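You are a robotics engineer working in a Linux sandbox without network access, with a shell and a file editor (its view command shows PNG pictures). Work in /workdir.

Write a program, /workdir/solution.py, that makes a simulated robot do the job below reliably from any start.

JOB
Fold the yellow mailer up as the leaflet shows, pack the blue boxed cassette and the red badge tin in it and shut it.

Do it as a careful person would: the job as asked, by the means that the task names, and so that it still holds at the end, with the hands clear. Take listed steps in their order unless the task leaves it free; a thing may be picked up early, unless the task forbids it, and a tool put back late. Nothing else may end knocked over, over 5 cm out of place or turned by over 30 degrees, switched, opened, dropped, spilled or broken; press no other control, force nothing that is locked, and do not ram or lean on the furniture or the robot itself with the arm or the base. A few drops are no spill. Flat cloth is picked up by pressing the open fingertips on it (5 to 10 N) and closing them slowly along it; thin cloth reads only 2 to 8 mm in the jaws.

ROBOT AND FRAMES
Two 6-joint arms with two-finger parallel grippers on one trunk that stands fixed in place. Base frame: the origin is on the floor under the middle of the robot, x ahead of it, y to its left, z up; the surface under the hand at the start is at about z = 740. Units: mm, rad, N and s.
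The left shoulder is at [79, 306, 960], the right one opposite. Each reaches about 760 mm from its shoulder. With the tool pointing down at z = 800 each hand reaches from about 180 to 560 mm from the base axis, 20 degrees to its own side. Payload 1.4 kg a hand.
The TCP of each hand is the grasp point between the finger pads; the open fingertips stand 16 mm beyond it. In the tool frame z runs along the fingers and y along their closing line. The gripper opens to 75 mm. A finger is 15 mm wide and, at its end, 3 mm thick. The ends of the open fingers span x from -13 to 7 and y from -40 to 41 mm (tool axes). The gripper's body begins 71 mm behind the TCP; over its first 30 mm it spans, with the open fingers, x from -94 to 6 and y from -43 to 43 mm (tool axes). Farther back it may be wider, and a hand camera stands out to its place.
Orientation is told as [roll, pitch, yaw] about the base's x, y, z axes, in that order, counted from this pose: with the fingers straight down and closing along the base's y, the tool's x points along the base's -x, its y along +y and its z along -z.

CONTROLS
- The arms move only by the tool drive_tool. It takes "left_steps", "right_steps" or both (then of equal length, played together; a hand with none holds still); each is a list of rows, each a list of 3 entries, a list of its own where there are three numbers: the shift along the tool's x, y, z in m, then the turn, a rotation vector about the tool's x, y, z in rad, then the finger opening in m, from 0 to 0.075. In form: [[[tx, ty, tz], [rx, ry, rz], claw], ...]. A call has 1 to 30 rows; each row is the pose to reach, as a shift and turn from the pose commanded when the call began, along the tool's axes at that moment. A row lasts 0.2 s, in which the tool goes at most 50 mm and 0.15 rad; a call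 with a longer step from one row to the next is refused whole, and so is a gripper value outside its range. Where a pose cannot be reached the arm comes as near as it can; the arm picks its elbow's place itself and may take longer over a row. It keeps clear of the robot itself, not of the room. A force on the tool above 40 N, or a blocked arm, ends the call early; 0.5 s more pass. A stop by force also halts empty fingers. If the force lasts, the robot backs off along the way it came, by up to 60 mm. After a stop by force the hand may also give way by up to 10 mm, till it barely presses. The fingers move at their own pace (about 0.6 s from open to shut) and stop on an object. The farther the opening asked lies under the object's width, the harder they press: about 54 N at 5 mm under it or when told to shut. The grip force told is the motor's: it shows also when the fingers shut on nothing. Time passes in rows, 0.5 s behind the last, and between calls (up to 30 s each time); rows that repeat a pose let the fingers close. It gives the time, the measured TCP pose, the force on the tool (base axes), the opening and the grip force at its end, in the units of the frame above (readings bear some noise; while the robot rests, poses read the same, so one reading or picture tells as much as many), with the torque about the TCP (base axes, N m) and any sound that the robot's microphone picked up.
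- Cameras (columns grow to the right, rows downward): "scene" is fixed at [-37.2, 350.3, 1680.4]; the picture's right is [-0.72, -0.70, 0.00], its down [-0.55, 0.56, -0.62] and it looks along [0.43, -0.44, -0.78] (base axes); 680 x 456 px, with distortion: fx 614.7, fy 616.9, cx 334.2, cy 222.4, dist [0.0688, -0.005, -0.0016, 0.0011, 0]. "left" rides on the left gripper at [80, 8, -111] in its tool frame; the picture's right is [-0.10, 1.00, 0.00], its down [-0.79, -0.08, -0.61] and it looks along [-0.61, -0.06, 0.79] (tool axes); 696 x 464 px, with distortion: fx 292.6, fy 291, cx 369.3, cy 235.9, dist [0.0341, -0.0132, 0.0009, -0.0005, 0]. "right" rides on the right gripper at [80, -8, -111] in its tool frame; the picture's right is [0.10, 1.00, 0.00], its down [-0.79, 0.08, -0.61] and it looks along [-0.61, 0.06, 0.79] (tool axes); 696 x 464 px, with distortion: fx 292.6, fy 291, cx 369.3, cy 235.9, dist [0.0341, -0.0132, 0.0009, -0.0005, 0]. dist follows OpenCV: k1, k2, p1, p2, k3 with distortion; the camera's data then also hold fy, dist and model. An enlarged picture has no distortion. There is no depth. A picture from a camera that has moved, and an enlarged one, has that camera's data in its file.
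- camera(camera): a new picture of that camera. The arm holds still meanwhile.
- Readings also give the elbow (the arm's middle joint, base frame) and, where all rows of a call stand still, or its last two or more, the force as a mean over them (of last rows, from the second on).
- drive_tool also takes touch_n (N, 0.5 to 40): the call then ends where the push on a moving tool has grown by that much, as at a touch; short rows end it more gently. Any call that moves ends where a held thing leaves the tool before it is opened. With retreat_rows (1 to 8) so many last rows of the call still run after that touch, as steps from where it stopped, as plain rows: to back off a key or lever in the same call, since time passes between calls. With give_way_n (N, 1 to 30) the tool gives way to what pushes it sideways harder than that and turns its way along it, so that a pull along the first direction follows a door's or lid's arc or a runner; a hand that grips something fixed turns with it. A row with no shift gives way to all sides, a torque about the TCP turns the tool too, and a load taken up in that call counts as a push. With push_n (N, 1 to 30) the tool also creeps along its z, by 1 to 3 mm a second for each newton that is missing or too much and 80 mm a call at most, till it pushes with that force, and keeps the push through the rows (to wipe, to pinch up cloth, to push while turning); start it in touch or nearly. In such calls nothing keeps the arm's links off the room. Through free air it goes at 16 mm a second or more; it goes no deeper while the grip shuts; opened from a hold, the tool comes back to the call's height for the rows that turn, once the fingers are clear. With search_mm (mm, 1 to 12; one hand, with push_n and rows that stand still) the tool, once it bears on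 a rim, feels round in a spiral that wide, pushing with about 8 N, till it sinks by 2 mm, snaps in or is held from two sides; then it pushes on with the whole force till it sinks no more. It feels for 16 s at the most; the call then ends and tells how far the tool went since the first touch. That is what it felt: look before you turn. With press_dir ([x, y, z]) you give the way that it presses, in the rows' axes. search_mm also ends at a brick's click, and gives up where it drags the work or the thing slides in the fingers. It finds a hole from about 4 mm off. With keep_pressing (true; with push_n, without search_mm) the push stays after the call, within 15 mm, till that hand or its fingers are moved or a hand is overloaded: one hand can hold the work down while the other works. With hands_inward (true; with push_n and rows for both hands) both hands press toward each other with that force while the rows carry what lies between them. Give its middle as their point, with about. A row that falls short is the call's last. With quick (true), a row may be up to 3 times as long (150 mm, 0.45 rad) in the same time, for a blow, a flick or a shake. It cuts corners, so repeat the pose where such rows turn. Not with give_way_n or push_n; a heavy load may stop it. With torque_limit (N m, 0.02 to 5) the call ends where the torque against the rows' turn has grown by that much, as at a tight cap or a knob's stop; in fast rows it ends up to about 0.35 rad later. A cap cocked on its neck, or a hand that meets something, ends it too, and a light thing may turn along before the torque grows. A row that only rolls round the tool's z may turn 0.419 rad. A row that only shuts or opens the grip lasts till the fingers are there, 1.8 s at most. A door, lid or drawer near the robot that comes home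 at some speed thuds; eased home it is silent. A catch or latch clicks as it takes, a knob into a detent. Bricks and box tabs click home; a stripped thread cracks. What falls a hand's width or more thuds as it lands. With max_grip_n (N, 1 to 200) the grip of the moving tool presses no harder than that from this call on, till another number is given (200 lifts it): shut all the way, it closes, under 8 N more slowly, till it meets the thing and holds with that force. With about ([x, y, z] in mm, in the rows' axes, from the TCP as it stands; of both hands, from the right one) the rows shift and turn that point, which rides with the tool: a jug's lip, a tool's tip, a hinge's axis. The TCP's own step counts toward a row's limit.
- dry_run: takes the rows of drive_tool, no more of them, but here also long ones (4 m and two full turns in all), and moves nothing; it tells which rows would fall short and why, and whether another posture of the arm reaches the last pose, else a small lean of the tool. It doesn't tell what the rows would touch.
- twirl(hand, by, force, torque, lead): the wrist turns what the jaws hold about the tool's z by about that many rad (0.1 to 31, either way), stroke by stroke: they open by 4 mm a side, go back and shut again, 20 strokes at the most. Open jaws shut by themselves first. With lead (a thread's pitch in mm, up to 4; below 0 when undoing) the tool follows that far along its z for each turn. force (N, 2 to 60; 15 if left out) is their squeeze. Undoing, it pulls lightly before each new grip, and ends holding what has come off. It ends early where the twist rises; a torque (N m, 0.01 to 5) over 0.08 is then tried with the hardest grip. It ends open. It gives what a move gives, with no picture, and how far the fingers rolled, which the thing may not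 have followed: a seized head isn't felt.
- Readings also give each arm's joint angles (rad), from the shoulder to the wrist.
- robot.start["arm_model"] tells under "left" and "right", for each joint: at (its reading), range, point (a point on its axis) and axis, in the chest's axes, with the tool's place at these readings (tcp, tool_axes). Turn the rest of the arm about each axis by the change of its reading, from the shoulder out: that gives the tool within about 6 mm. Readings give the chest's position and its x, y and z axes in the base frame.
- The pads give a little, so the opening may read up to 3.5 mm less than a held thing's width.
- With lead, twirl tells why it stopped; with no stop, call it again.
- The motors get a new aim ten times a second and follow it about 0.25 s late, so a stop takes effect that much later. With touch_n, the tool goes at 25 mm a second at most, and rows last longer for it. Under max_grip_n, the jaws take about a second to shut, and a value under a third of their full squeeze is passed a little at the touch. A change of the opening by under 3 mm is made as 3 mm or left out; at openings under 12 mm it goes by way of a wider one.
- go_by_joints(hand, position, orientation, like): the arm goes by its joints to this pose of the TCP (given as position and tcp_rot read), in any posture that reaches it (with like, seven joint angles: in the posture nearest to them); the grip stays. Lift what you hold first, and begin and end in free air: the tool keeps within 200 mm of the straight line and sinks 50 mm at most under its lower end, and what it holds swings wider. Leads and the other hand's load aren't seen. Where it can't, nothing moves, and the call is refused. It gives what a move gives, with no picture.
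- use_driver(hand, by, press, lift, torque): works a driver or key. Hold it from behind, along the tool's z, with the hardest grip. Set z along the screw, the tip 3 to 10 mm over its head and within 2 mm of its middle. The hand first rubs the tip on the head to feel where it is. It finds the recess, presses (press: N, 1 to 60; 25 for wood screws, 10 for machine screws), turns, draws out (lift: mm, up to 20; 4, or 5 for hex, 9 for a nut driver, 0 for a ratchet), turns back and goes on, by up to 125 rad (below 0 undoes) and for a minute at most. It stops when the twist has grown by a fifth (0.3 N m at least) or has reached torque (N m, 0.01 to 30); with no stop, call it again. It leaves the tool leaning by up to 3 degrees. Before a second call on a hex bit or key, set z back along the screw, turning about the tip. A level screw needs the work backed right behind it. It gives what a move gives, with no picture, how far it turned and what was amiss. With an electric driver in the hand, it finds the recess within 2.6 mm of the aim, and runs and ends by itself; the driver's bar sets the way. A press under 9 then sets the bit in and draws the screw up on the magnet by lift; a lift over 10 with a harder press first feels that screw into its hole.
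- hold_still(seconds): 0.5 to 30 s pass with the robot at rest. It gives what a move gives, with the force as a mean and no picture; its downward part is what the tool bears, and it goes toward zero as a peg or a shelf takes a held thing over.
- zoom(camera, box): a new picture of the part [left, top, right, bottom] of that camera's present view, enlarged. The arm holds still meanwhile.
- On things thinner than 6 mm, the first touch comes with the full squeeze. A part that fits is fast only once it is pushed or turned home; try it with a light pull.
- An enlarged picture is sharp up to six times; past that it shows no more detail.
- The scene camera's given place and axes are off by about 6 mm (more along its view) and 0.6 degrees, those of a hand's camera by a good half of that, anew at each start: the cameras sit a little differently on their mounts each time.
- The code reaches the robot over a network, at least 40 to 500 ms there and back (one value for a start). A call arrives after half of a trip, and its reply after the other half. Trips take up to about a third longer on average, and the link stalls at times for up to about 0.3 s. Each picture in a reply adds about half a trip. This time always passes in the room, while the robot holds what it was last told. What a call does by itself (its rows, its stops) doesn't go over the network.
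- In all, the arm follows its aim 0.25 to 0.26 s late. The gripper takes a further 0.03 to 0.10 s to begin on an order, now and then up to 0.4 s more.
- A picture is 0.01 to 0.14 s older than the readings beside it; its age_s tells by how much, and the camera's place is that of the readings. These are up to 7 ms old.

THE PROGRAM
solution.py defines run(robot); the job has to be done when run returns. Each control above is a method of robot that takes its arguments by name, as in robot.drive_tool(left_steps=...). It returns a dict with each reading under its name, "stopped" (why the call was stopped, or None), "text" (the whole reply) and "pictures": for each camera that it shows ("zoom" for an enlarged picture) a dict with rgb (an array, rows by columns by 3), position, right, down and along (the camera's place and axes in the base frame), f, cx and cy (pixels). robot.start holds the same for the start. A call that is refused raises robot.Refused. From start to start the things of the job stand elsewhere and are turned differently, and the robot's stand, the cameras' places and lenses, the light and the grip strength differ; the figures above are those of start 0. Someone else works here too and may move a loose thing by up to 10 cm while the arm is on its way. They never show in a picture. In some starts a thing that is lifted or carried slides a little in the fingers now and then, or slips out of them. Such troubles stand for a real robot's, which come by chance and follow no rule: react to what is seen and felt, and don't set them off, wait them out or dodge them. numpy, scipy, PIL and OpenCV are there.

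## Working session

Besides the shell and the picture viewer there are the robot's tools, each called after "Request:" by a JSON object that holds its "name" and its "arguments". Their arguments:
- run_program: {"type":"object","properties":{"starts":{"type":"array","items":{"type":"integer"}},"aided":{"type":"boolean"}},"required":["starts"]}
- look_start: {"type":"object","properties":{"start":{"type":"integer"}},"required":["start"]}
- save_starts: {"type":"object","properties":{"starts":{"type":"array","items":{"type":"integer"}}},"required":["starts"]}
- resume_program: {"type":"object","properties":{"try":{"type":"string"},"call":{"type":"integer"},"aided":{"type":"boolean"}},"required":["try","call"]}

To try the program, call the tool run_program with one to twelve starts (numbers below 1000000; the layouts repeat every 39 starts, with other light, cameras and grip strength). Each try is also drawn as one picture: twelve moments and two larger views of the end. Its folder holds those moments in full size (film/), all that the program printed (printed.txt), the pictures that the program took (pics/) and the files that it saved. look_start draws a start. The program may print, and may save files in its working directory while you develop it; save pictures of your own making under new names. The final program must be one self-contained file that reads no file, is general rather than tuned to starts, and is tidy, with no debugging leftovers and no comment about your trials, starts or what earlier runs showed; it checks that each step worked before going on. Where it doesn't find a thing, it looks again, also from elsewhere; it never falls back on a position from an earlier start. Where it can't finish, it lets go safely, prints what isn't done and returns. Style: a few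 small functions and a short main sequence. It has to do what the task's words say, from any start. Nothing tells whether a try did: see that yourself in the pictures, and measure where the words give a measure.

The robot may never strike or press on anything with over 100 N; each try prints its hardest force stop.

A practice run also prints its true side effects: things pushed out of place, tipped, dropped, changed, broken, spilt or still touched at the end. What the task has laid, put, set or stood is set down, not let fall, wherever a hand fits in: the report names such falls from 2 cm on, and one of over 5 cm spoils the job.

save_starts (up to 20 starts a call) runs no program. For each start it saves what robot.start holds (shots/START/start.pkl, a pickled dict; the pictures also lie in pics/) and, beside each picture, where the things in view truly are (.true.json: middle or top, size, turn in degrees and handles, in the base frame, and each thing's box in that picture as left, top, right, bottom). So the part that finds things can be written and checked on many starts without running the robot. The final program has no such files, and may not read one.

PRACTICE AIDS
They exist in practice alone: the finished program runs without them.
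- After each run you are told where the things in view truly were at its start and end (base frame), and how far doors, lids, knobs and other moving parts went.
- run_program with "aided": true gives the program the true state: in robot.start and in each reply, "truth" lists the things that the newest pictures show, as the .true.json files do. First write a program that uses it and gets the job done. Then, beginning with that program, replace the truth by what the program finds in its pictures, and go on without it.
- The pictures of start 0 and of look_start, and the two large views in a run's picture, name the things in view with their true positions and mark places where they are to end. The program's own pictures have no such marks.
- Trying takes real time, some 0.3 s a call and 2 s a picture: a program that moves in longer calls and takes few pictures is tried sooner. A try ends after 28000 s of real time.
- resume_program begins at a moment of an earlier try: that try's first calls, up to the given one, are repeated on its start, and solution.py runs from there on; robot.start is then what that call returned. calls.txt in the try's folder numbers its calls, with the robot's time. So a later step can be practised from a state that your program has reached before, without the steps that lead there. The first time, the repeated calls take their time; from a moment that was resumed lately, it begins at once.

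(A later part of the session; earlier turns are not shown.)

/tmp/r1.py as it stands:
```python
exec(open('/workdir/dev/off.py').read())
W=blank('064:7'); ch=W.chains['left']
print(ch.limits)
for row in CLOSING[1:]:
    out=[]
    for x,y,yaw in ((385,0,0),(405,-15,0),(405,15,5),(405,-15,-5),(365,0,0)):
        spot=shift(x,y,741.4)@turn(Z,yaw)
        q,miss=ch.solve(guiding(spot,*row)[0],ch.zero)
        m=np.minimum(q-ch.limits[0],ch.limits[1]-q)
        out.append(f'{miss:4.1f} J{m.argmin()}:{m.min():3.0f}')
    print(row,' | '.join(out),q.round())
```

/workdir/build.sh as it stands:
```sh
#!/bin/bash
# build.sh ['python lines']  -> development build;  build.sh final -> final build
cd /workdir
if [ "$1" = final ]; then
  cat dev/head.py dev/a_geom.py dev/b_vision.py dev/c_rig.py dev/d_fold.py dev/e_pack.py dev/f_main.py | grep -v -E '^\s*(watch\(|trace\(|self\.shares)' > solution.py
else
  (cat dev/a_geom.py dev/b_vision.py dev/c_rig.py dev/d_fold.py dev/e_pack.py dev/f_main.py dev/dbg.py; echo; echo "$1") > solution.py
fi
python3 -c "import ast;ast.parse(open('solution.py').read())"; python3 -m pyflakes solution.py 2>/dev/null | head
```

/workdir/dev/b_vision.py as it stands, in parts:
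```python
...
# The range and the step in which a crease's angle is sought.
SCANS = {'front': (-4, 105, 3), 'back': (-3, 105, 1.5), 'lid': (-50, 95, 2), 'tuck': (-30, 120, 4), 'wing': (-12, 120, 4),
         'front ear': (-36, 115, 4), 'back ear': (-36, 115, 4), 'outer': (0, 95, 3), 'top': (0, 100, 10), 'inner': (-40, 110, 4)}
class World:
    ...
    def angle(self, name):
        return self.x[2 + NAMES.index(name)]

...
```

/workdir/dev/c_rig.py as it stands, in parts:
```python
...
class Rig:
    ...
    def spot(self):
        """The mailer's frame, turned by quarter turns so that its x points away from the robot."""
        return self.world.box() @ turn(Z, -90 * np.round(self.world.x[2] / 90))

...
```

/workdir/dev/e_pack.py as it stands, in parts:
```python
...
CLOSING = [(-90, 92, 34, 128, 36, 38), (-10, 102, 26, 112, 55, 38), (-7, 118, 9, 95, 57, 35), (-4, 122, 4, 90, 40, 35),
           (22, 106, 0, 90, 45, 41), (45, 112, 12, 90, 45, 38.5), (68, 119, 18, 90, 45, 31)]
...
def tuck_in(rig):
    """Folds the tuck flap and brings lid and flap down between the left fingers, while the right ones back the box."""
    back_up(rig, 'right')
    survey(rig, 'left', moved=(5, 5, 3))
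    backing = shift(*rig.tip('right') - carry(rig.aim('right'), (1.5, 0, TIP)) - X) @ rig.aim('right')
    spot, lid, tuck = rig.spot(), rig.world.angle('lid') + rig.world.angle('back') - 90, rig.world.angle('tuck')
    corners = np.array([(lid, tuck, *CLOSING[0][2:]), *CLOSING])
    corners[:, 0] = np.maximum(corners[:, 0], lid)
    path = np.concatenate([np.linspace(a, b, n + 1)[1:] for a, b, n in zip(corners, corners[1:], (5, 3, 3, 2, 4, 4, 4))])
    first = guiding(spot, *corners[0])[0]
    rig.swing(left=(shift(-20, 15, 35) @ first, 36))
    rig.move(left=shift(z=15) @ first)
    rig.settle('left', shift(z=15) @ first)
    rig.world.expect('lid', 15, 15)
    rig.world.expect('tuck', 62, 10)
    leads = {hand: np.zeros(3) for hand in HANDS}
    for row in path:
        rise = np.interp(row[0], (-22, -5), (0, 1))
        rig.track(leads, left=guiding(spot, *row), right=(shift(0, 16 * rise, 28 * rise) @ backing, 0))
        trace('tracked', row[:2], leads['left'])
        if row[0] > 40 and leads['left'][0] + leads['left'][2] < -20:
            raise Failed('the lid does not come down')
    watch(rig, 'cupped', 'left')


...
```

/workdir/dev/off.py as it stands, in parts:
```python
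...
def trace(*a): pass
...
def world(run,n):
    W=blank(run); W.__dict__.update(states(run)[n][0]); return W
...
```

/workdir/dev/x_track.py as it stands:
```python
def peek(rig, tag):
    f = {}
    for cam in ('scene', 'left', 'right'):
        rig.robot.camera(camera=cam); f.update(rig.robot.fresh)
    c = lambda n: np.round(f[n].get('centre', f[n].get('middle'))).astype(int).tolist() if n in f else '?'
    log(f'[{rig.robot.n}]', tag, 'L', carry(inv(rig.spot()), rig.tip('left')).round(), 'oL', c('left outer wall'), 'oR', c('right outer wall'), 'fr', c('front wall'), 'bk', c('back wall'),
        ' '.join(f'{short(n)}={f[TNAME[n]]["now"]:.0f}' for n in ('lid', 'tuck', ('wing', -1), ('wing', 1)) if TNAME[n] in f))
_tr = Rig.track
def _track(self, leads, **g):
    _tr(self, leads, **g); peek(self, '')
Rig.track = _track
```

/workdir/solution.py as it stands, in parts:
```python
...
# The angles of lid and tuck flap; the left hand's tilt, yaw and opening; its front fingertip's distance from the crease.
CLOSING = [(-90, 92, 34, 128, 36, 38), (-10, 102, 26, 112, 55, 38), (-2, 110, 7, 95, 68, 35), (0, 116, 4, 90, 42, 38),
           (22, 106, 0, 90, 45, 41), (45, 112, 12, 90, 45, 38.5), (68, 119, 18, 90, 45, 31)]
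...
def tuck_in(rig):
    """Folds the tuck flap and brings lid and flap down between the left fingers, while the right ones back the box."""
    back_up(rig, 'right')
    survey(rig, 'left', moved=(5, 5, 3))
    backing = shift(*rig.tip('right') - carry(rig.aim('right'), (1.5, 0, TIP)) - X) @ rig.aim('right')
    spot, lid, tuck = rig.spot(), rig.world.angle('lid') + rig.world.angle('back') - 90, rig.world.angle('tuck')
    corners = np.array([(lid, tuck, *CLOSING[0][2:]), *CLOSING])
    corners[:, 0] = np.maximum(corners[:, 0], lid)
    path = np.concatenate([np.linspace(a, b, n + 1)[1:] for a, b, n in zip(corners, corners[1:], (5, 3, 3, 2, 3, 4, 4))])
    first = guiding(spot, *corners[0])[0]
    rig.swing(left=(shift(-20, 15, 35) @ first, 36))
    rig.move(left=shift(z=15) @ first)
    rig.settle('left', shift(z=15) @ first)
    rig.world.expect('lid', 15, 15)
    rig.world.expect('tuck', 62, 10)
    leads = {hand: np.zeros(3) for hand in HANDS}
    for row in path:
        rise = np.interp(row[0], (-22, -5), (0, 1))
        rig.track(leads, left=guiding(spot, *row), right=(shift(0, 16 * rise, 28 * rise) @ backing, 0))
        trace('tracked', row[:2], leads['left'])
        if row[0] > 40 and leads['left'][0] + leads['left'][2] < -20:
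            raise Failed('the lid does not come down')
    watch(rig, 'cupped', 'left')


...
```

Request:
{"name": "resume_program", "arguments": {"try": "064_start7", "call": 616, "aided": true}}

```text
start 7: the program ran to its end; ended at 1271 s after 129 calls; force stops 0; side effects: none; picture: runs/066_start7/film.png
truly, at the start (base frame, mm): yellow mailer middle [464.0, 51.0, 741.0], turned -108.0 degrees; blue boxed cassette middle [552.0, 429.0, 783.0], turned -91.0 degrees; yellow mailer inside top [467.0, 50.0, 743.0], turned -108.0 degrees; red badge tin middle [472.0, -216.0, 749.0], turned -176.0 degrees; yellow mailer right front ear middle [353.0, -22.0, 741.0], turned to -0.0 degrees (shut 90.0, open 0.0); yellow mailer right wall top middle [419.0, -90.0, 741.0], turned to 0.0 degrees (shut 90.0, open 0.0); yellow mailer right inner wall middle [408.0, -121.0, 741.0], turned to 0.0 degrees (shut 90.0, open 0.0); yellow mailer right outer wall middle [429.0, -57.0, 741.0], turned to -0.0 degrees (shut 90.0, open 0.0); yellow mailer front wall middle [383.0, 77.0, 741.0], turned to 0.0 degrees (shut 90.0, open 0.0); yellow mailer right back ear middle [511.0, -73.0, 741.0], turned to 0.0 degrees (shut 90.0, open 0.0); yellow mailer left front ear middle [416.0, 175.0, 741.0], turned to -0.0 degrees (shut 90.0, open 0.0); yellow mailer back wall middle [544.0, 26.0, 741.0], turned to -0.0 degrees (shut 90.0, open 0.0); yellow mailer left outer wall middle [498.0, 160.0, 741.0], turned to -0.0 degrees (shut 90.0, open 0.0); cassette stand middle [552.0, 429.0, 750.0], turned -91.0 degrees; yellow mailer right lid wing middle [595.0, -90.0, 741.0], turned to 0.0 degrees (shut 90.0, open 0.0); yellow mailer left wall top middle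 [508.0, 192.0, 741.0], turned to 0.0 degrees (shut 90.0, open 0.0)
truly, at the end (base frame, mm): yellow mailer right wall top middle [375.0, -88.0, 803.0], turned to 86.9 degrees (shut 90.0, open 0.0); yellow mailer left wall top middle [389.0, 72.0, 803.0], turned to 85.7 degrees (shut 90.0, open 0.0); yellow mailer right outer wall middle [374.0, -91.0, 772.0], turned to 89.6 degrees (shut 90.0, open 0.0); yellow mailer right inner wall middle [375.0, -84.0, 773.0], turned to 92.4 degrees (shut 90.0, open 0.0); yellow mailer right lid wing middle [376.0, -78.0, 778.0], turned to 95.9 degrees (shut 90.0, open 0.0); yellow mailer left outer wall middle [389.0, 75.0, 772.0], turned to 89.6 degrees (shut 90.0, open 0.0); yellow mailer left inner wall middle [388.0, 68.0, 773.0], turned to 93.7 degrees (shut 90.0, open 0.0); yellow mailer left lid wing middle [389.0, 61.0, 778.0], turned to 95.9 degrees (shut 90.0, open 0.0); yellow mailer lid middle [382.0, -8.0, 800.0], turned to 91.3 degrees (shut 90.0, open 0.0); yellow mailer front wall middle [327.0, -3.0, 772.0], turned to 89.2 degrees (shut 90.0, open 0.0); yellow mailer tuck flap middle [330.0, -4.0, 771.0], turned to 88.3 degrees (shut 90.0, open 0.0); yellow mailer back wall middle [435.0, -13.0, 772.0], turned to 91.2 degrees (shut 90.0, open 0.0); cassette stand middle [554.0, 429.0, 750.0], turned -91.0 degrees
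truly, parts that move: yellow mailer right front ear turns from 90 (shut) to 0 (open) degrees: -0 at the start, -0 to 89.5 on the way, 89.5 at the end; yellow mailer right wall top turns from 90 (shut) to 0 (open) degrees: 0 at the start, 0 to 86.9 on the way, 86.9 at the end; yellow mailer right inner wall turns from 90 (shut) to 0 (open) degrees: 0 at the start, 0 to 92.4 on the way, 92.4 at the end; yellow mailer right outer wall turns from 90 (shut) to 0 (open) degrees: -0 at the start, -0 to 89.6 on the way, 89.6 at the end; yellow mailer front wall turns from 90 (shut) to 0 (open) degrees: 0 at the start, 0 to 89.5 on the way, 89.2 at the end; yellow mailer right back ear turns from 90 (shut) to 0 (open) degrees: 0 at the start, 0 to 89.5 on the way, 89.5 at the end; yellow mailer left front ear turns from 90 (shut) to 0 (open) degrees: -0 at the start, -0 to 89.5 on the way, 89.5 at the end; yellow mailer back wall turns from 90 (shut) to 0 (open) degrees: -0 at the start, -0 to 91.3 on the way, 91.2 at the end
DONE 1270.2
```

```bash
cd /workdir; cat runs/066_start7/log.txt | grep -v tracked | sed -E 's/\. / /g; s/ +/ /g; s/, /,/g; s/oL [^ ]* //; s/ win[LR]=9[5-8]//g' | cut -c1-150 | head -44
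```

```text
resumed 064_start7 616 STEP 0.6
[616] STEP shutting the lid t=1151.5
[619] look lr [83] 1s box [390 -0 -91.] err [3 9 2.] winR 98/97 winL 97/97
[624] look l [88] 0s box [387 0 -92.] err [4 8 2.]
[631] L [128 -29 223.] oR [377,-91,772] fr [328,-4,772] bk [437,-12,772] lid=-30 tuck=28
[635] L [116 -30 222.] oR [376,-91,772] fr [328,-4,772] bk [436,-12,772] lid=-31 tuck=42
[639] L [101 -30 213.] oR [376,-91,772] fr [327,-4,772] bk [436,-12,772] lid=-33 tuck=64
[643] L [ 83 -30 198.] oR [376,-91,772] fr [327,-4,772] bk [436,-12,772] lid=-32 tuck=88
[647] L [ 78 -30 187.] oR [376,-91,772] fr [327,-4,772] bk [436,-12,772] lid=-32 tuck=102
[651] L [ 72 -28 189.] oR [376,-91,772] fr [327,-4,772] bk [436,-12,772] lid=-25 tuck=101
[655] L [ 62 -26 186.] oR [375,-91,772] fr [327,-3,772] bk [435,-11,772] lid=-19 tuck=104
[659] L [ 55 -26 181.] oR [375,-91,772] fr [327,-3,772] bk [434,-11,772] lid=-13 tuck=110
[663] L [ 56 -26 173.] oR [374,-91,772] fr [326,-3,772] bk [434,-11,772] lid=-11 tuck=117
[667] L [ 57 -26 165.] oR [374,-91,772] fr [326,-3,772] bk [434,-12,772] lid=-12 tuck=121
[671] L [ 55 -22 159.] oR [373,-91,772] fr [326,-3,772] bk [434,-12,772] lid=-13 tuck=122
[675] L [ 50 -20 157.] oR [371,-90,772] fr [325,-1,772] bk [433,-12,772] lid=-14 tuck=123
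[679] L [ 37 -17 148.] oR [371,-90,772] fr [325,-1,772] bk [433,-12,772] lid=-5 tuck=128
[683] L [ 27 -17 144.] oR [371,-90,772] fr [325,-1,772] bk [433,-12,772] lid=-0 tuck=128
[687] L [ 18 -17 142.] oR [371,-90,772] fr [325,-1,772] bk [433,-12,772] lid=5 tuck=125
[691] L [ 3 -15 133.] oR [371,-90,772] fr [325,-1,772] bk [432,-12,772] lid=17 tuck=120
[695] L [ -6 -15 126.] oR [371,-90,772] fr [325,-1,772] bk [432,-12,772] lid=26 tuck=118
[699] L [ -9 -17 120.] oR [371,-90,772] fr [325,-1,772] bk [432,-12,772] lid=30 tuck=121
[703] L [-11 -18 113.] oR [371,-90,772] fr [325,-1,772] bk [432,-12,772] lid=36 tuck=124
[707] L [-14 -18 105.] oR [371,-90,772] fr [325,-1,772] bk [432,-12,772] lid=42 tuck=126
[711] L [-15 -19 99.] oR [371,-90,772] fr [325,-1,772] bk [432,-12,772] lid=46 tuck=128
[715] L [-16 -19 91.] oR [371,-90,772] fr [325,-1,772] bk [432,-12,772] lid=53 tuck=130
[719] L [-18 -18 83.] oR [371,-90,772] fr [325,-1,772] bk [432,-12,772] lid=62 tuck=131
[723] L [-18 -18 77.] oR [371,-90,772] fr [325,-1,772] bk [433,-12,772] lid=69 tuck=130
[724] cupped l tips [-40 -17 70 3 -18 85.] lead [-3 -3 -3.] F [ 0 -2 8.] gap 45.6 lid=69 tuck=130 topL=86
[726] low l tips [-64 -22 66 5 -22 71.] lead [-13 4 -4.] F [-3 5 3.] gap 69.8 lid=84 tuck=95 topL=86
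[728] shut l tips [-65 -22 60 5 -22 64.] lead [-13 4 2.] F [ 0 -0 14.] gap 69.6 lid=91 tuck=88 topL=86
[734] look lr [74,77,74,76] 8s box [385 3 -94.] err [ 3 11 1.] lid 86/91 tuck 84/88
[739] home l tips [-31 1 61 -31 1 61.] lead [ 3 -1 25.] F [ 2 3 21.] gap 0.0 lid=91 topL=86
[745] look lr [75,75] 5s box [385 1 -94.] err [3 9 1.] lid 88/91 winR 99/96 winL 98/96
DONE 1270.2
```

```bash
cd /workdir; sed -i 's/(-2, 110, 7, 95, 68, 35), (0, 116, 4, 90, 42, 38),/(-7, 118, 9, 95, 57, 35), (-4, 122, 4, 90, 40, 35),/; s/(5, 3, 3, 2, 3, 4, 4))\])/(5, 3, 3, 2, 4, 4, 4))])/' dev/e_pack.py; python3 /tmp/r1.py | head -4;  ./build.sh "RESUME=[('064_start7',616)]; LAST=17; ONCE=False; WATCH=True
$(cat dev/x_track.py)"
```

```text
[[-148.  -88.    2.  -88.    2. -118.]
 [ 173.  118.  175.   88.  178.  118.]]
(-10, 102, 26, 112, 55, 38)  0.0 J5: 49 |  0.0 J3: 47 |  0.0 J3: 49 |  0.0 J5: 44 |  0.0 J3: 51 [ 51.  26.  89.  37. 100. -67.]
(-7, 118, 9, 95, 57, 35)  0.0 J3: 26 |  0.0 J3: 19 |  0.0 J3: 25 |  0.0 J3: 18 |  0.0 J3: 29 [ 44.  40.  65.  59.  86. -52.]
```

Request:
{"name": "resume_program", "arguments": {"try": "064_start7", "call": 616, "aided": true}}

```text
start 7: the program ran to its end; ended at 1273 s after 133 calls; force stops 0; side effects: none; picture: runs/067_start7/film.png
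truly, at the start (base frame, mm): yellow mailer middle [464.0, 51.0, 741.0], turned -108.0 degrees; blue boxed cassette middle [552.0, 429.0, 783.0], turned -91.0 degrees; yellow mailer inside top [467.0, 50.0, 743.0], turned -108.0 degrees; red badge tin middle [472.0, -216.0, 749.0], turned -176.0 degrees; yellow mailer right front ear middle [353.0, -22.0, 741.0], turned to -0.0 degrees (shut 90.0, open 0.0); yellow mailer right wall top middle [419.0, -90.0, 741.0], turned to 0.0 degrees (shut 90.0, open 0.0); yellow mailer right inner wall middle [408.0, -121.0, 741.0], turned to 0.0 degrees (shut 90.0, open 0.0); yellow mailer right outer wall middle [429.0, -57.0, 741.0], turned to -0.0 degrees (shut 90.0, open 0.0); yellow mailer front wall middle [383.0, 77.0, 741.0], turned to 0.0 degrees (shut 90.0, open 0.0); yellow mailer right back ear middle [511.0, -73.0, 741.0], turned to 0.0 degrees (shut 90.0, open 0.0); yellow mailer left front ear middle [416.0, 175.0, 741.0], turned to -0.0 degrees (shut 90.0, open 0.0); yellow mailer back wall middle [544.0, 26.0, 741.0], turned to -0.0 degrees (shut 90.0, open 0.0); yellow mailer left outer wall middle [498.0, 160.0, 741.0], turned to -0.0 degrees (shut 90.0, open 0.0); cassette stand middle [552.0, 429.0, 750.0], turned -91.0 degrees; yellow mailer right lid wing middle [595.0, -90.0, 741.0], turned to 0.0 degrees (shut 90.0, open 0.0); yellow mailer left wall top middle [508.0, 192.0, 741.0], turned to 0.0 degrees (shut 90.0, open 0.0)
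truly, at the end (base frame, mm): yellow mailer right wall top middle [375.0, -85.0, 803.0], turned to 86.9 degrees (shut 90.0, open 0.0); yellow mailer left wall top middle [386.0, 75.0, 803.0], turned to 85.7 degrees (shut 90.0, open 0.0); yellow mailer right outer wall middle [375.0, -88.0, 772.0], turned to 89.6 degrees (shut 90.0, open 0.0); yellow mailer left outer wall middle [387.0, 78.0, 772.0], turned to 89.6 degrees (shut 90.0, open 0.0); yellow mailer right inner wall middle [376.0, -81.0, 773.0], turned to 92.4 degrees (shut 90.0, open 0.0); yellow mailer right lid wing middle [377.0, -75.0, 778.0], turned to 96.2 degrees (shut 90.0, open 0.0); yellow mailer left inner wall middle [386.0, 71.0, 773.0], turned to 93.7 degrees (shut 90.0, open 0.0); yellow mailer left lid wing middle [387.0, 64.0, 778.0], turned to 96.1 degrees (shut 90.0, open 0.0); yellow mailer lid middle [381.0, -5.0, 800.0], turned to 91.3 degrees (shut 90.0, open 0.0); yellow mailer front wall middle [327.0, -1.0, 772.0], turned to 89.2 degrees (shut 90.0, open 0.0); yellow mailer tuck flap middle [330.0, -2.0, 771.0], turned to 88.3 degrees (shut 90.0, open 0.0); yellow mailer back wall middle [434.0, -9.0, 772.0], turned to 91.2 degrees (shut 90.0, open 0.0); cassette stand middle [554.0, 429.0, 750.0], turned -91.0 degrees
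truly, parts that move: yellow mailer right front ear turns from 90 (shut) to 0 (open) degrees: -0 at the start, -0 to 89.5 on the way, 89.5 at the end; yellow mailer right wall top turns from 90 (shut) to 0 (open) degrees: 0 at the start, 0 to 86.9 on the way, 86.9 at the end; yellow mailer right inner wall turns from 90 (shut) to 0 (open) degrees: 0 at the start, 0 to 92.4 on the way, 92.4 at the end; yellow mailer right outer wall turns from 90 (shut) to 0 (open) degrees: -0 at the start, -0 to 89.6 on the way, 89.6 at the end; yellow mailer front wall turns from 90 (shut) to 0 (open) degrees: 0 at the start, 0 to 89.5 on the way, 89.2 at the end; yellow mailer right back ear turns from 90 (shut) to 0 (open) degrees: 0 at the start, 0 to 89.5 on the way, 89.5 at the end; yellow mailer left front ear turns from 90 (shut) to 0 (open) degrees: -0 at the start, -0 to 89.5 on the way, 89.5 at the end; yellow mailer back wall turns from 90 (shut) to 0 (open) degrees: -0 at the start, -0 to 91.3 on the way, 91.2 at the end
DONE 1271.9
```

```bash
cd /workdir; cat runs/067_start7/log.txt | grep -v tracked | sed -E 's/\. / /g; s/ +/ /g; s/, /,/g; s/oL [^ ]* //; s/fr [^ ]* //; s/ win[LR]=9[5-8]//g' | cut -c1-150 | sed -n '11,40p'
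./build.sh "RESUME=[('064_start7',616)]; LAST=17; ONCE=False; WATCH=True
_ti, _good = tuck_in, list(CLOSING)
CLOSING[2:4] = [(8, 102, -2, 90, 72, 46), (14, 103, -1, 90, 60, 44)]
def tuck_in(rig):
    try: _ti(rig)
    finally: CLOSING[:] = _good"
```

```text
[655] L [ 63 -28 186.] oR [375,-91,772] bk [435,-11,772] lid=-18 tuck=103
[659] L [ 55 -27 181.] oR [375,-91,772] bk [434,-11,772] lid=-12 tuck=109
[663] L [ 57 -25 171.] oR [375,-91,772] bk [434,-11,772] lid=-12 tuck=121
[667] L [ 60 -26 163.] oR [375,-90,772] bk [435,-11,772] lid=-14 tuck=125
[671] L [ 61 -22 158.] oR [375,-90,772] bk [435,-10,772] lid=-15 tuck=127
[675] L [ 56 -19 154.] oR [375,-88,772] bk [434,-9,772] lid=-15 tuck=128
[679] L [ 51 -19 151.] oR [374,-88,772] bk [434,-9,772] lid=-10 tuck=132
[683] L [ 34 -17 144.] oR [374,-88,772] bk [434,-8,772] lid=-3 tuck=132
[687] L [ 26 -17 145.] oR [374,-88,772] bk [434,-8,772] lid=0 tuck=125
[691] L [ 16 -16 139.] oR [374,-88,772] bk [434,-8,772] lid=8 tuck=124
[695] L [ 4 -16 134.] oR [374,-88,772] bk [433,-8,772] lid=18 tuck=120
[699] L [ -6 -17 127.] oR [374,-88,772] bk [433,-8,772] lid=28 tuck=116
[703] L [ -9 -17 120.] oR [374,-88,772] bk [433,-8,772] lid=32 tuck=120
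[707] L [-11 -18 112.] oR [374,-88,772] bk [433,-8,772] lid=38 tuck=124
[711] L [-13 -18 105.] oR [374,-88,772] bk [433,-8,772] lid=44 tuck=126
[715] L [-15 -18 98.] oR [374,-88,772] bk [433,-8,772] lid=49 tuck=127
[719] L [-17 -19 91.] oR [374,-88,772] bk [433,-8,772] lid=56 tuck=129
[723] L [-20 -18 83.] oR [374,-88,772] bk [433,-8,772] lid=65 tuck=128
[727] L [-19 -17 77.] oR [374,-88,772] bk [434,-9,772] lid=71 tuck=128
[728] cupped l tips [-40 -17 70 2 -18 84.] lead [-0 -3 -3.] F [ 0 -2 7.] gap 44.2 lid=71 tuck=128 topL=86
[730] low l tips [-65 -22 66 5 -21 71.] lead [-13 3 -4.] F [-3 4 4.] gap 70.1 lid=84 tuck=95 topL=86
[732] shut l tips [-65 -21 61 5 -21 64.] lead [-13 3 2.] F [ 2 -1 14.] gap 70.1 lid=91 tuck=88 topL=86
[738] look lr [77,76,77,76] 9s box [384 4 -93.] err [3 9 1.] lid 87/91 tuck 85/88
[743] home l tips [-32 -1 61 -32 -1 61.] lead [ 4 1 25.] F [ 2 3 20.] gap 0.0 lid=91 topL=86
[749] look lr [77,78] 5s box [384 3 -92.] err [3 8 2.] lid 87/91 winR 99/96 winL 97/96
DONE 1271.9
```

Request:
{"name": "resume_program", "arguments": {"try": "064_start7", "call": 616, "aided": true}}

```text
start 7: the program ran to its end; ended at 1582 s after 269 calls; force stops 0; side effects: none; picture: runs/068_start7/film.png
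truly, at the start (base frame, mm): yellow mailer middle [464.0, 51.0, 741.0], turned -108.0 degrees; blue boxed cassette middle [552.0, 429.0, 783.0], turned -91.0 degrees; yellow mailer inside top [467.0, 50.0, 743.0], turned -108.0 degrees; red badge tin middle [472.0, -216.0, 749.0], turned -176.0 degrees; yellow mailer right front ear middle [353.0, -22.0, 741.0], turned to -0.0 degrees (shut 90.0, open 0.0); yellow mailer right wall top middle [419.0, -90.0, 741.0], turned to 0.0 degrees (shut 90.0, open 0.0); yellow mailer right inner wall middle [408.0, -121.0, 741.0], turned to 0.0 degrees (shut 90.0, open 0.0); yellow mailer right outer wall middle [429.0, -57.0, 741.0], turned to -0.0 degrees (shut 90.0, open 0.0); yellow mailer front wall middle [383.0, 77.0, 741.0], turned to 0.0 degrees (shut 90.0, open 0.0); yellow mailer right back ear middle [511.0, -73.0, 741.0], turned to 0.0 degrees (shut 90.0, open 0.0); yellow mailer left front ear middle [416.0, 175.0, 741.0], turned to -0.0 degrees (shut 90.0, open 0.0); yellow mailer back wall middle [544.0, 26.0, 741.0], turned to -0.0 degrees (shut 90.0, open 0.0); yellow mailer left outer wall middle [498.0, 160.0, 741.0], turned to -0.0 degrees (shut 90.0, open 0.0); cassette stand middle [552.0, 429.0, 750.0], turned -91.0 degrees; yellow mailer right lid wing middle [595.0, -90.0, 741.0], turned to 0.0 degrees (shut 90.0, open 0.0); yellow mailer left wall top middle [508.0, 192.0, 741.0], turned to 0.0 degrees (shut 90.0, open 0.0)
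truly, at the end (base frame, mm): yellow mailer middle [338.0, -2.0, 741.0], turned -93.0 degrees; blue boxed cassette middle [356.0, 16.0, 751.0], turned -93.0 degrees; red badge tin middle [366.0, 44.0, 769.0], turned -143.0 degrees; yellow mailer tuck flap middle [358.0, -3.0, 910.0], turned to 80.2 degrees (shut 90.0, open 0.0); yellow mailer lid middle [388.0, -5.0, 855.0], turned to 3.3 degrees (shut 90.0, open 0.0); yellow mailer right lid wing middle [362.0, -81.0, 854.0], turned to 74.3 degrees (shut 90.0, open 0.0); yellow mailer left lid wing middle [370.0, 73.0, 854.0], turned to 78.9 degrees (shut 90.0, open 0.0); yellow mailer right wall top middle [334.0, -82.0, 802.0], turned to 92.1 degrees (shut 90.0, open 0.0); yellow mailer back wall middle [392.0, -5.0, 772.0], turned to 90.3 degrees (shut 90.0, open 0.0); yellow mailer left wall top middle [342.0, 78.0, 803.0], turned to 85.8 degrees (shut 90.0, open 0.0); yellow mailer right inner wall middle [334.0, -78.0, 772.0], turned to 87.3 degrees (shut 90.0, open 0.0); yellow mailer right outer wall middle [333.0, -85.0, 772.0], turned to 89.5 degrees (shut 90.0, open 0.0); yellow mailer front wall middle [284.0, 1.0, 772.0], turned to 89.4 degrees (shut 90.0, open 0.0); yellow mailer left inner wall middle [342.0, 75.0, 773.0], turned to 93.6 degrees (shut 90.0, open 0.0); yellow mailer right front ear middle [303.0, -80.0, 771.0], turned to 89.5 degrees (shut 90.0, open 0.0); yellow mailer left outer wall middle [342.0, 82.0, 772.0], turned to 89.6 degrees (shut 90.0, open 0.0)
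truly, parts that move: yellow mailer right front ear turns from 90 (shut) to 0 (open) degrees: -0 at the start, -0 to 89.5 on the way, 89.5 at the end; yellow mailer right wall top turns from 90 (shut) to 0 (open) degrees: 0 at the start, 0 to 93.1 on the way, 92.1 at the end; yellow mailer right inner wall turns from 90 (shut) to 0 (open) degrees: 0 at the start, 0 to 92.4 on the way, 87.3 at the end; yellow mailer right outer wall turns from 90 (shut) to 0 (open) degrees: -0 at the start, -0 to 89.6 on the way, 89.5 at the end; yellow mailer front wall turns from 90 (shut) to 0 (open) degrees: 0 at the start, 0 to 89.7 on the way, 89.4 at the end; yellow mailer right back ear turns from 90 (shut) to 0 (open) degrees: 0 at the start, 0 to 89.5 on the way, 89.5 at the end; yellow mailer left front ear turns from 90 (shut) to 0 (open) degrees: -0 at the start, -0 to 89.5 on the way, 89.5 at the end; yellow mailer back wall turns from 90 (shut) to 0 (open) degrees: -0 at the start, -0 to 91.3 on the way, 90.3 at the end
Stopped: the lid does not come down. Not done: shutting the lid
```

```bash
cd /workdir; cat runs/068_start7/log.txt | awk '!/tracked/ || NR%4==0' | sed -E 's/\. / /g; s/ +/ /g; s/, /,/g; s/ win[LR]=9[5-8]//g' | cut -c1-170 | head -50
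```

```text
resumed 064_start7 616 STEP 0.6
[616] STEP shutting the lid t=1151.5
[619] look lr [83] 1s box [390 -0 -91.] err [3 9 2.] winR 98/97 winL 97/97
[624] look l [87] 0s box [387 0 -92.] err [5 8 2.]
[631] tracked [-27.7 77.5] [-5.6 2 -6.2]
[635] tracked [-10 102.] [-7.4 -0.4 -8.6]
[639] tracked [ 11 102.5] [-1.2 -2.6 1.5]
[643] tracked [ 20 105.2] [-0.4 -1.1 1.7]
[647] tracked [ 39.2 110.5] [ 1 -1.8 2.7]
[650] PROBLEM the lid does not come down tuck_in:1552 < tuck_in:1907 < lower_lid:1557 < shut_lid:1581 t=1199.6
[659] look lr [76,74,77,53] 10s box [348 3 -94.] err [3 8 1.] lid 2/0 tuck 121/67!
[662] look lr [78,79] 2s box [347 2 -94.] err [2 7 1.] tuck 121/67! winR 96/96 winL 95/96
[672] look lr [66,68] 1s box [383 2 -90.] err [3 9 2.] lid 2/-5! tuck 121/67!
[676] look l [83] 0s box [380 2 -92.] err [4 8 1.] lid 2/-5! tuck 121/67!
[683] tracked [ 1.2 97.8] [-0.1 1.2 3 ]
[687] tracked [ 1.2 102 ] [-1.9 1.1 -2.3]
[691] tracked [ 1.2 120 ] [-2.2 0.3 -2.2]
[695] tracked [ 16.8 110 ] [-0.4 -2.9 2.2]
[699] tracked [ 39.2 110.5] [ 2.5 -1.4 2.1]
[703] tracked [ 62.2 117.2] [ 1.3 -0.8 2.4]
[705] cupped l tips [-42 -17 69 1 -18 83.] lead [ 3 -1 2.] F [ 4 -5 -1.] gap 45.8 lid=-5 tuck=55 winR=92 topL=86
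[707] low l tips [-69 -24 67 0 -23 70.] lead [-8 6 -4.] F [-5 6 4.] gap 69.8 lid=-5 winR=51 topL=86
[709] shut l tips [-79 -17 23 -9 -17 23.] lead [ 1 -1 41.] F [-2 0 14.] gap 69.6 lid=-7 winR=53 topL=86
[715] look lr [16,19,78,78] 6s box [415 33 -90.] err [ 3 10 1.] lid -6/-6 tuck 53/53 winR 95/74! winL 94/78!
[715] PROBLEM the lid springs open shut_lid:1583 t=1310.0
[722] look lr [79,79] 1s box [415 32 -90.] err [3 9 1.] winR 95/74! winL 94/78!
[725] look lr [85] 1s box [415 32 -90.] err [3 9 1.] winR 79/74 winL 83/78
[736] look lr [83] 0s box [386 -1 -90.] err [3 8 1.]
[741] look l [86] 0s box [383 0 -91.] err [5 8 2.]
[746] tracked [-6.4 69.1] [ 0.8 -1 1.2]
[750] tracked [-6.4 95.3] [-4.5 0.1 -6.1]
[754] tracked [ -6.4 112.7] [-4.9 1.5 -6.3]
[758] tracked [ 2.5 118 ] [ 1.3 -0.1 -0.5]
[762] tracked [ 27.8 107.5] [-3 -2.4 -0.5]
[766] tracked [ 50.8 113.8] [-11 4.2 -4.4]
[769] PROBLEM the lid does not come down tuck_in:1552 < tuck_in:1907 < lower_lid:1557 < shut_lid:1581 t=1395.5
[778] look lr [75,45,76,72] 3s box [341 5 -93.] err [4 7 1.] lid 1/-1 tuck 79/79
[781] look lr [79,79] 3s box [340 5 -92.] err [3 7 2.] winR 74/75 winL 78/78
[791] look lr [81] 0s box [384 -1 -90.] err [4 8 2.]
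[795] look l [88] 0s box [381 -1 -91.] err [4 7 2.]
[802] tracked [-0.8 88.9] [ 0.8 -1.6 -1.9]
[806] tracked [ -0.8 102 ] [-3.4 1.4 -4.9]
[810] tracked [ -0.8 120 ] [-1.1 1.4 -2.8]
[814] tracked [ 16.3 110 ] [-1.3 -1.9 0.9]
[818] tracked [ 39.2 110.5] [-6.8 1.4 -1.8]
[822] tracked [ 62.2 117.2] [-11.3 4.4 -6.7]
[823] PROBLEM the lid does not come down tuck_in:1552 < tuck_in:1907 < lower_lid:1557 < shut_lid:1581 t=1483.4
[832] look lr [77,77,78,79] 3s box [361 16 -77.] err [4 9 2.] lid -1/-3 tuck 74/75
[835] look lr [80,81] 3s box [359 16 -77.] err [2 9 2.] winR 74/75 winL 78/79
[846] look lr [80] 0s box [385 0 -89.] err [4 7 1.]
```

```bash
cd /workdir; python3 - <<'E'
def sub(path, a, b):
    s=open(path).read(); assert s.count(a)==1, (path,a,s.count(a)); open(path,'w').write(s.replace(a,b))
sub('dev/b_vision.py',"'tuck': (-30, 120, 4)","'tuck': (-30, 100, 4)")
sub('dev/e_pack.py',"""    spot, lid, tuck = rig.spot(), rig.world.angle('lid') + rig.world.angle('back') - 90, rig.world.angle('tuck')
    corners = np.array([(lid, tuck, *CLOSING[0][2:]), *CLOSING])
""","""    spot, lid = rig.spot(), rig.world.angle('lid') + rig.world.angle('back') - 90
    corners = np.array([(lid, min(rig.world.angle('tuck'), 45), *CLOSING[0][2:]), *CLOSING])
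""")
sub('dev/e_pack.py',"""        trace('tracked', row[:2], leads['left'])
""","")
E
./build.sh "WATCH=True"
```

```text
(no output)
```

Request:
{"name": "run_program", "arguments": {"starts": [44,45,46,47,48,51,52,54,56,41,78,50], "aided": true}}

```text
start 44: the program ran to its end; ended at 1221 s after 659 calls; force stops 3, the hardest at 45 N; side effects: none; picture: runs/069_start44/film.png
truly, at the start (base frame, mm): yellow mailer middle [405.0, -147.0, 741.0], turned -15.0 degrees; blue boxed cassette middle [447.0, 256.0, 783.0], turned -90.0 degrees; yellow mailer inside top [406.0, -143.0, 743.0], turned -15.0 degrees; red badge tin middle [368.0, -365.0, 749.0], turned 144.0 degrees; yellow mailer left front ear middle [283.0, -200.0, 741.0], turned to -0.0 degrees (shut 90.0, open 0.0); yellow mailer front wall middle [382.0, -228.0, 741.0], turned to 0.0 degrees (shut 90.0, open 0.0); yellow mailer left outer wall middle [295.0, -117.0, 741.0], turned to -0.0 degrees (shut 90.0, open 0.0); yellow mailer left wall top middle [262.0, -108.0, 741.0], turned to -0.0 degrees (shut 90.0, open 0.0); yellow mailer left inner wall middle [230.0, -100.0, 741.0], turned to -0.0 degrees (shut 90.0, open 0.0); yellow mailer right front ear middle [483.0, -255.0, 741.0], turned to -0.0 degrees (shut 90.0, open 0.0); cassette stand middle [447.0, 256.0, 750.0], turned -90.0 degrees; yellow mailer left back ear middle [326.0, -40.0, 741.0], turned to 0.0 degrees (shut 90.0, open 0.0); yellow mailer right outer wall middle [515.0, -177.0, 741.0], turned to -0.0 degrees (shut 90.0, open 0.0); yellow mailer back wall middle [427.0, -66.0, 741.0], turned to -0.0 degrees (shut 90.0, open 0.0); order slip middle [520.0, 730.0, 880.0], its own corners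 [[415.0, 804.0, 880.0], [415.0, 656.0, 880.0], [625.0, 656.0, 880.0], [625.0, 804.0, 880.0]], 99% lying open; yellow mailer right wall top middle [547.0, -186.0, 741.0], turned to 0.0 degrees (shut 90.0, open 0.0)
truly, at the end (base frame, mm): yellow mailer left wall top middle [390.0, 81.0, 803.0], turned to 89.1 degrees (shut 90.0, open 0.0); yellow mailer right wall top middle [388.0, -79.0, 803.0], turned to 82.7 degrees (shut 90.0, open 0.0); yellow mailer left outer wall middle [390.0, 84.0, 772.0], turned to 89.5 degrees (shut 90.0, open 0.0); yellow mailer right outer wall middle [388.0, -83.0, 772.0], turned to 89.6 degrees (shut 90.0, open 0.0); yellow mailer left inner wall middle [390.0, 77.0, 773.0], turned to 90.2 degrees (shut 90.0, open 0.0); yellow mailer left lid wing middle [391.0, 70.0, 778.0], turned to 96.2 degrees (shut 90.0, open 0.0); yellow mailer right inner wall middle [388.0, -76.0, 773.0], turned to 96.6 degrees (shut 90.0, open 0.0); yellow mailer right lid wing middle [389.0, -69.0, 778.0], turned to 95.6 degrees (shut 90.0, open 0.0); cassette stand middle [448.0, 255.0, 750.0], turned -90.0 degrees; yellow mailer lid middle [389.0, 1.0, 800.0], turned to 91.3 degrees (shut 90.0, open 0.0); yellow mailer front wall middle [335.0, 2.0, 772.0], turned to 89.2 degrees (shut 90.0, open 0.0); yellow mailer tuck flap middle [338.0, 2.0, 771.0], turned to 88.3 degrees (shut 90.0, open 0.0); yellow mailer back wall middle [442.0, 0.0, 772.0], turned to 91.2 degrees (shut 90.0, open 0.0)
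truly, parts that move: yellow mailer left front ear turns from 90 (shut) to 0 (open) degrees: -0 at the start, -27.2 to 158.3 on the way, 89.5 at the end; yellow mailer front wall turns from 90 (shut) to 0 (open) degrees: 0 at the start, 0 to 146.1 on the way, 89.2 at the end; yellow mailer left outer wall turns from 90 (shut) to 0 (open) degrees: -0 at the start, -0.1 to 90.7 on the way, 89.5 at the end; yellow mailer left wall top turns from 90 (shut) to 0 (open) degrees: -0 at the start, -1.4 to 98.9 on the way, 89.1 at the end; yellow mailer left inner wall turns from 90 (shut) to 0 (open) degrees: -0 at the start, -0.1 to 107.6 on the way, 90.2 at the end; yellow mailer right front ear turns from 90 (shut) to 0 (open) degrees: -0 at the start, -27.2 to 157.3 on the way, 89.5 at the end; yellow mailer left back ear turns from 90 (shut) to 0 (open) degrees: 0 at the start, -56.1 to 153.8 on the way, 89.5 at the end; yellow mailer right outer wall turns from 90 (shut) to 0 (open) degrees: -0 at the start, -0.1 to 90.4 on the way, 89.6 at the end
DONE 1220.7

start 45: the program ran to its end; ended at 1069 s after 562 calls; force stops 0; side effects: order tape on the floor; picture: runs/069_start45/film.png
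truly, at the start (base frame, mm): yellow mailer middle [462.0, -41.0, 741.0], turned -73.0 degrees; blue boxed cassette middle [520.0, 282.0, 783.0], turned -92.0 degrees; yellow mailer inside top [466.0, -40.0, 743.0], turned -73.0 degrees; red badge tin middle [484.0, -416.0, 749.0], turned -170.0 degrees; cassette stand middle [520.0, 282.0, 750.0], turned -92.0 degrees; order slip middle [620.0, 730.0, 880.0], its own corners [[515.0, 804.0, 880.0], [515.0, 656.0, 880.0], [725.0, 656.0, 880.0], [725.0, 804.0, 880.0]], 99% lying open; yellow mailer left inner wall middle [410.0, 132.0, 741.0], turned to 0.0 degrees (shut 90.0, open 0.0); yellow mailer right inner wall middle [515.0, -215.0, 741.0], turned to 0.0 degrees (shut 90.0, open 0.0)
truly, at the end (base frame, mm): yellow mailer middle [149.0, 297.0, 83.0], turned -157.0 degrees; red badge tin middle [402.0, -15.0, 749.0], turned -137.0 degrees
truly, parts that move: yellow mailer left inner wall turns from 90 (shut) to 0 (open) degrees: 0 at the start, -0.2 to 104.4 on the way, 89.1 at the end; yellow mailer right inner wall turns from 90 (shut) to 0 (open) degrees: 0 at the start, 0 to 107.6 on the way, 92.9 at the end; yellow mailer left outer wall turns from 90 (shut) to 0 (open) degrees: -0 at the start, -0.2 to 90.7 on the way, 89.5 at the end; yellow mailer left wall top turns from 90 (shut) to 0 (open) degrees: 0 at the start, -1.2 to 99.6 on the way, 90.3 at the end; yellow mailer right front ear turns from 90 (shut) to 0 (open) degrees: -0 at the start, -27.1 to 164.4 on the way, 89.6 at the end; yellow mailer right outer wall turns from 90 (shut) to 0 (open) degrees: -0 at the start, -0.1 to 90.7 on the way, 89.6 at the end; yellow mailer right wall top turns from 90 (shut) to 0 (open) degrees: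 0 at the start, -0.2 to 98.7 on the way, 86.4 at the end; yellow mailer left back ear turns from 90 (shut) to 0 (open) degrees: 0 at the start, -54.2 to 150.1 on the way, 89.5 at the end
Stopped: the right hand cannot reach [ -75. -638.  915.]. Not done: packing the tin

start 46: the program ran to its end; ended at 1130 s after 623 calls; force stops 0; side effects: none; picture: runs/069_start46/film.png
truly, at the start (base frame, mm): yellow mailer middle [463.0, 51.0, 741.0], turned -108.0 degrees; blue boxed cassette middle [552.0, 429.0, 783.0], turned -91.0 degrees; yellow mailer inside top [467.0, 50.0, 743.0], turned -108.0 degrees; red badge tin middle [472.0, -215.0, 749.0], turned -176.0 degrees; yellow mailer right inner wall middle [409.0, -121.0, 741.0], turned to 0.0 degrees (shut 90.0, open 0.0); cassette stand middle [552.0, 429.0, 750.0], turned -91.0 degrees; yellow mailer right wall top middle [419.0, -89.0, 741.0], turned to 0.0 degrees (shut 90.0, open 0.0); yellow mailer left front ear middle [416.0, 175.0, 741.0], turned to -0.0 degrees (shut 90.0, open 0.0)
truly, at the end (base frame, mm): yellow mailer left wall top middle [393.0, 74.0, 803.0], turned to 87.9 degrees (shut 90.0, open 0.0); yellow mailer right wall top middle [383.0, -86.0, 803.0], turned to 87.2 degrees (shut 90.0, open 0.0); yellow mailer left outer wall middle [393.0, 78.0, 772.0], turned to 89.5 degrees (shut 90.0, open 0.0); yellow mailer right outer wall middle [383.0, -89.0, 772.0], turned to 89.6 degrees (shut 90.0, open 0.0); yellow mailer left inner wall middle [392.0, 71.0, 773.0], turned to 91.5 degrees (shut 90.0, open 0.0); yellow mailer left lid wing middle [393.0, 64.0, 778.0], turned to 95.6 degrees (shut 90.0, open 0.0); yellow mailer right inner wall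 middle [383.0, -82.0, 773.0], turned to 92.2 degrees (shut 90.0, open 0.0); yellow mailer right lid wing middle [384.0, -75.0, 778.0], turned to 96.2 degrees (shut 90.0, open 0.0); yellow mailer lid middle [388.0, -6.0, 800.0], turned to 91.3 degrees (shut 90.0, open 0.0); yellow mailer front wall middle [333.0, -2.0, 772.0], turned to 89.2 degrees (shut 90.0, open 0.0); yellow mailer tuck flap middle [336.0, -2.0, 771.0], turned to 88.3 degrees (shut 90.0, open 0.0); yellow mailer back wall middle [441.0, -9.0, 772.0], turned to 91.2 degrees (shut 90.0, open 0.0); cassette stand middle [553.0, 429.0, 750.0], turned -91.0 degrees
truly, parts that move: yellow mailer right inner wall turns from 90 (shut) to 0 (open) degrees: 0 at the start, 0 to 107 on the way, 92.2 at the end; yellow mailer right wall top turns from 90 (shut) to 0 (open) degrees: 0 at the start, -2.1 to 98.7 on the way, 87.2 at the end; yellow mailer left front ear turns from 90 (shut) to 0 (open) degrees: -0 at the start, -25.9 to 155.9 on the way, 89.5 at the end; yellow mailer right outer wall turns from 90 (shut) to 0 (open) degrees: -0 at the start, -0.3 to 90.7 on the way, 89.6 at the end; yellow mailer left outer wall turns from 90 (shut) to 0 (open) degrees: -0 at the start, -0.1 to 90.7 on the way, 89.5 at the end; yellow mailer left wall top turns from 90 (shut) to 0 (open) degrees: 0 at the start, -0.4 to 98.9 on the way, 87.9 at the end; yellow mailer right back ear turns from 90 (shut) to 0 (open) degrees: 0 at the start, -55.1 to 150.8 on the way, 89.5 at the end; yellow mailer left inner wall turns from 90 (shut) to 0 (open) degrees: 0 at the start, -0.1 to 105.9 on the way, 91.5 at the end
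DONE 1129.5

start 47: the program ran to its end; ended at 1175 s after 645 calls; force stops 1, the hardest at 40 N; side effects: none; picture: runs/069_start47/film.png
truly, at the start (base frame, mm): yellow mailer middle [365.0, -71.0, 741.0], turned -120.0 degrees; blue boxed cassette middle [392.0, 234.0, 783.0], turned -87.0 degrees; yellow mailer inside top [368.0, -73.0, 743.0], turned -120.0 degrees; red badge tin middle [362.0, -399.0, 749.0], turned -165.0 degrees; yellow mailer right back ear middle [384.0, -203.0, 741.0], turned to 0.0 degrees (shut 90.0, open 0.0); yellow mailer right wall top middle [290.0, -199.0, 741.0], turned to 0.0 degrees (shut 90.0, open 0.0); yellow mailer right outer wall middle [307.0, -170.0, 741.0], turned to -0.0 degrees (shut 90.0, open 0.0); yellow mailer right inner wall middle [273.0, -227.0, 741.0], turned to 0.0 degrees (shut 90.0, open 0.0); yellow mailer left front ear middle [346.0, 60.0, 741.0], turned to -0.0 degrees (shut 90.0, open 0.0); yellow mailer front wall middle [292.0, -29.0, 741.0], turned to 0.0 degrees (shut 90.0, open 0.0); yellow mailer right lid wing middle [462.0, -238.0, 741.0], turned to 0.0 degrees (shut 90.0, open 0.0); yellow mailer back wall middle [438.0, -114.0, 741.0], turned to -0.0 degrees (shut 90.0, open 0.0); yellow mailer left outer wall middle [422.0, 27.0, 741.0], turned to -0.0 degrees (shut 90.0, open 0.0); yellow mailer right front ear middle [240.0, -119.0, 741.0], turned to -0.0 degrees (shut 90.0, open 0.0); yellow mailer lid middle [509.0, -156.0, 741.0], turned to -0.0 degrees (shut 90.0, open 0.0); yellow mailer left wall top middle [440.0, 56.0, 741.0], turned to 0.0 degrees (shut 90.0, open 0.0)
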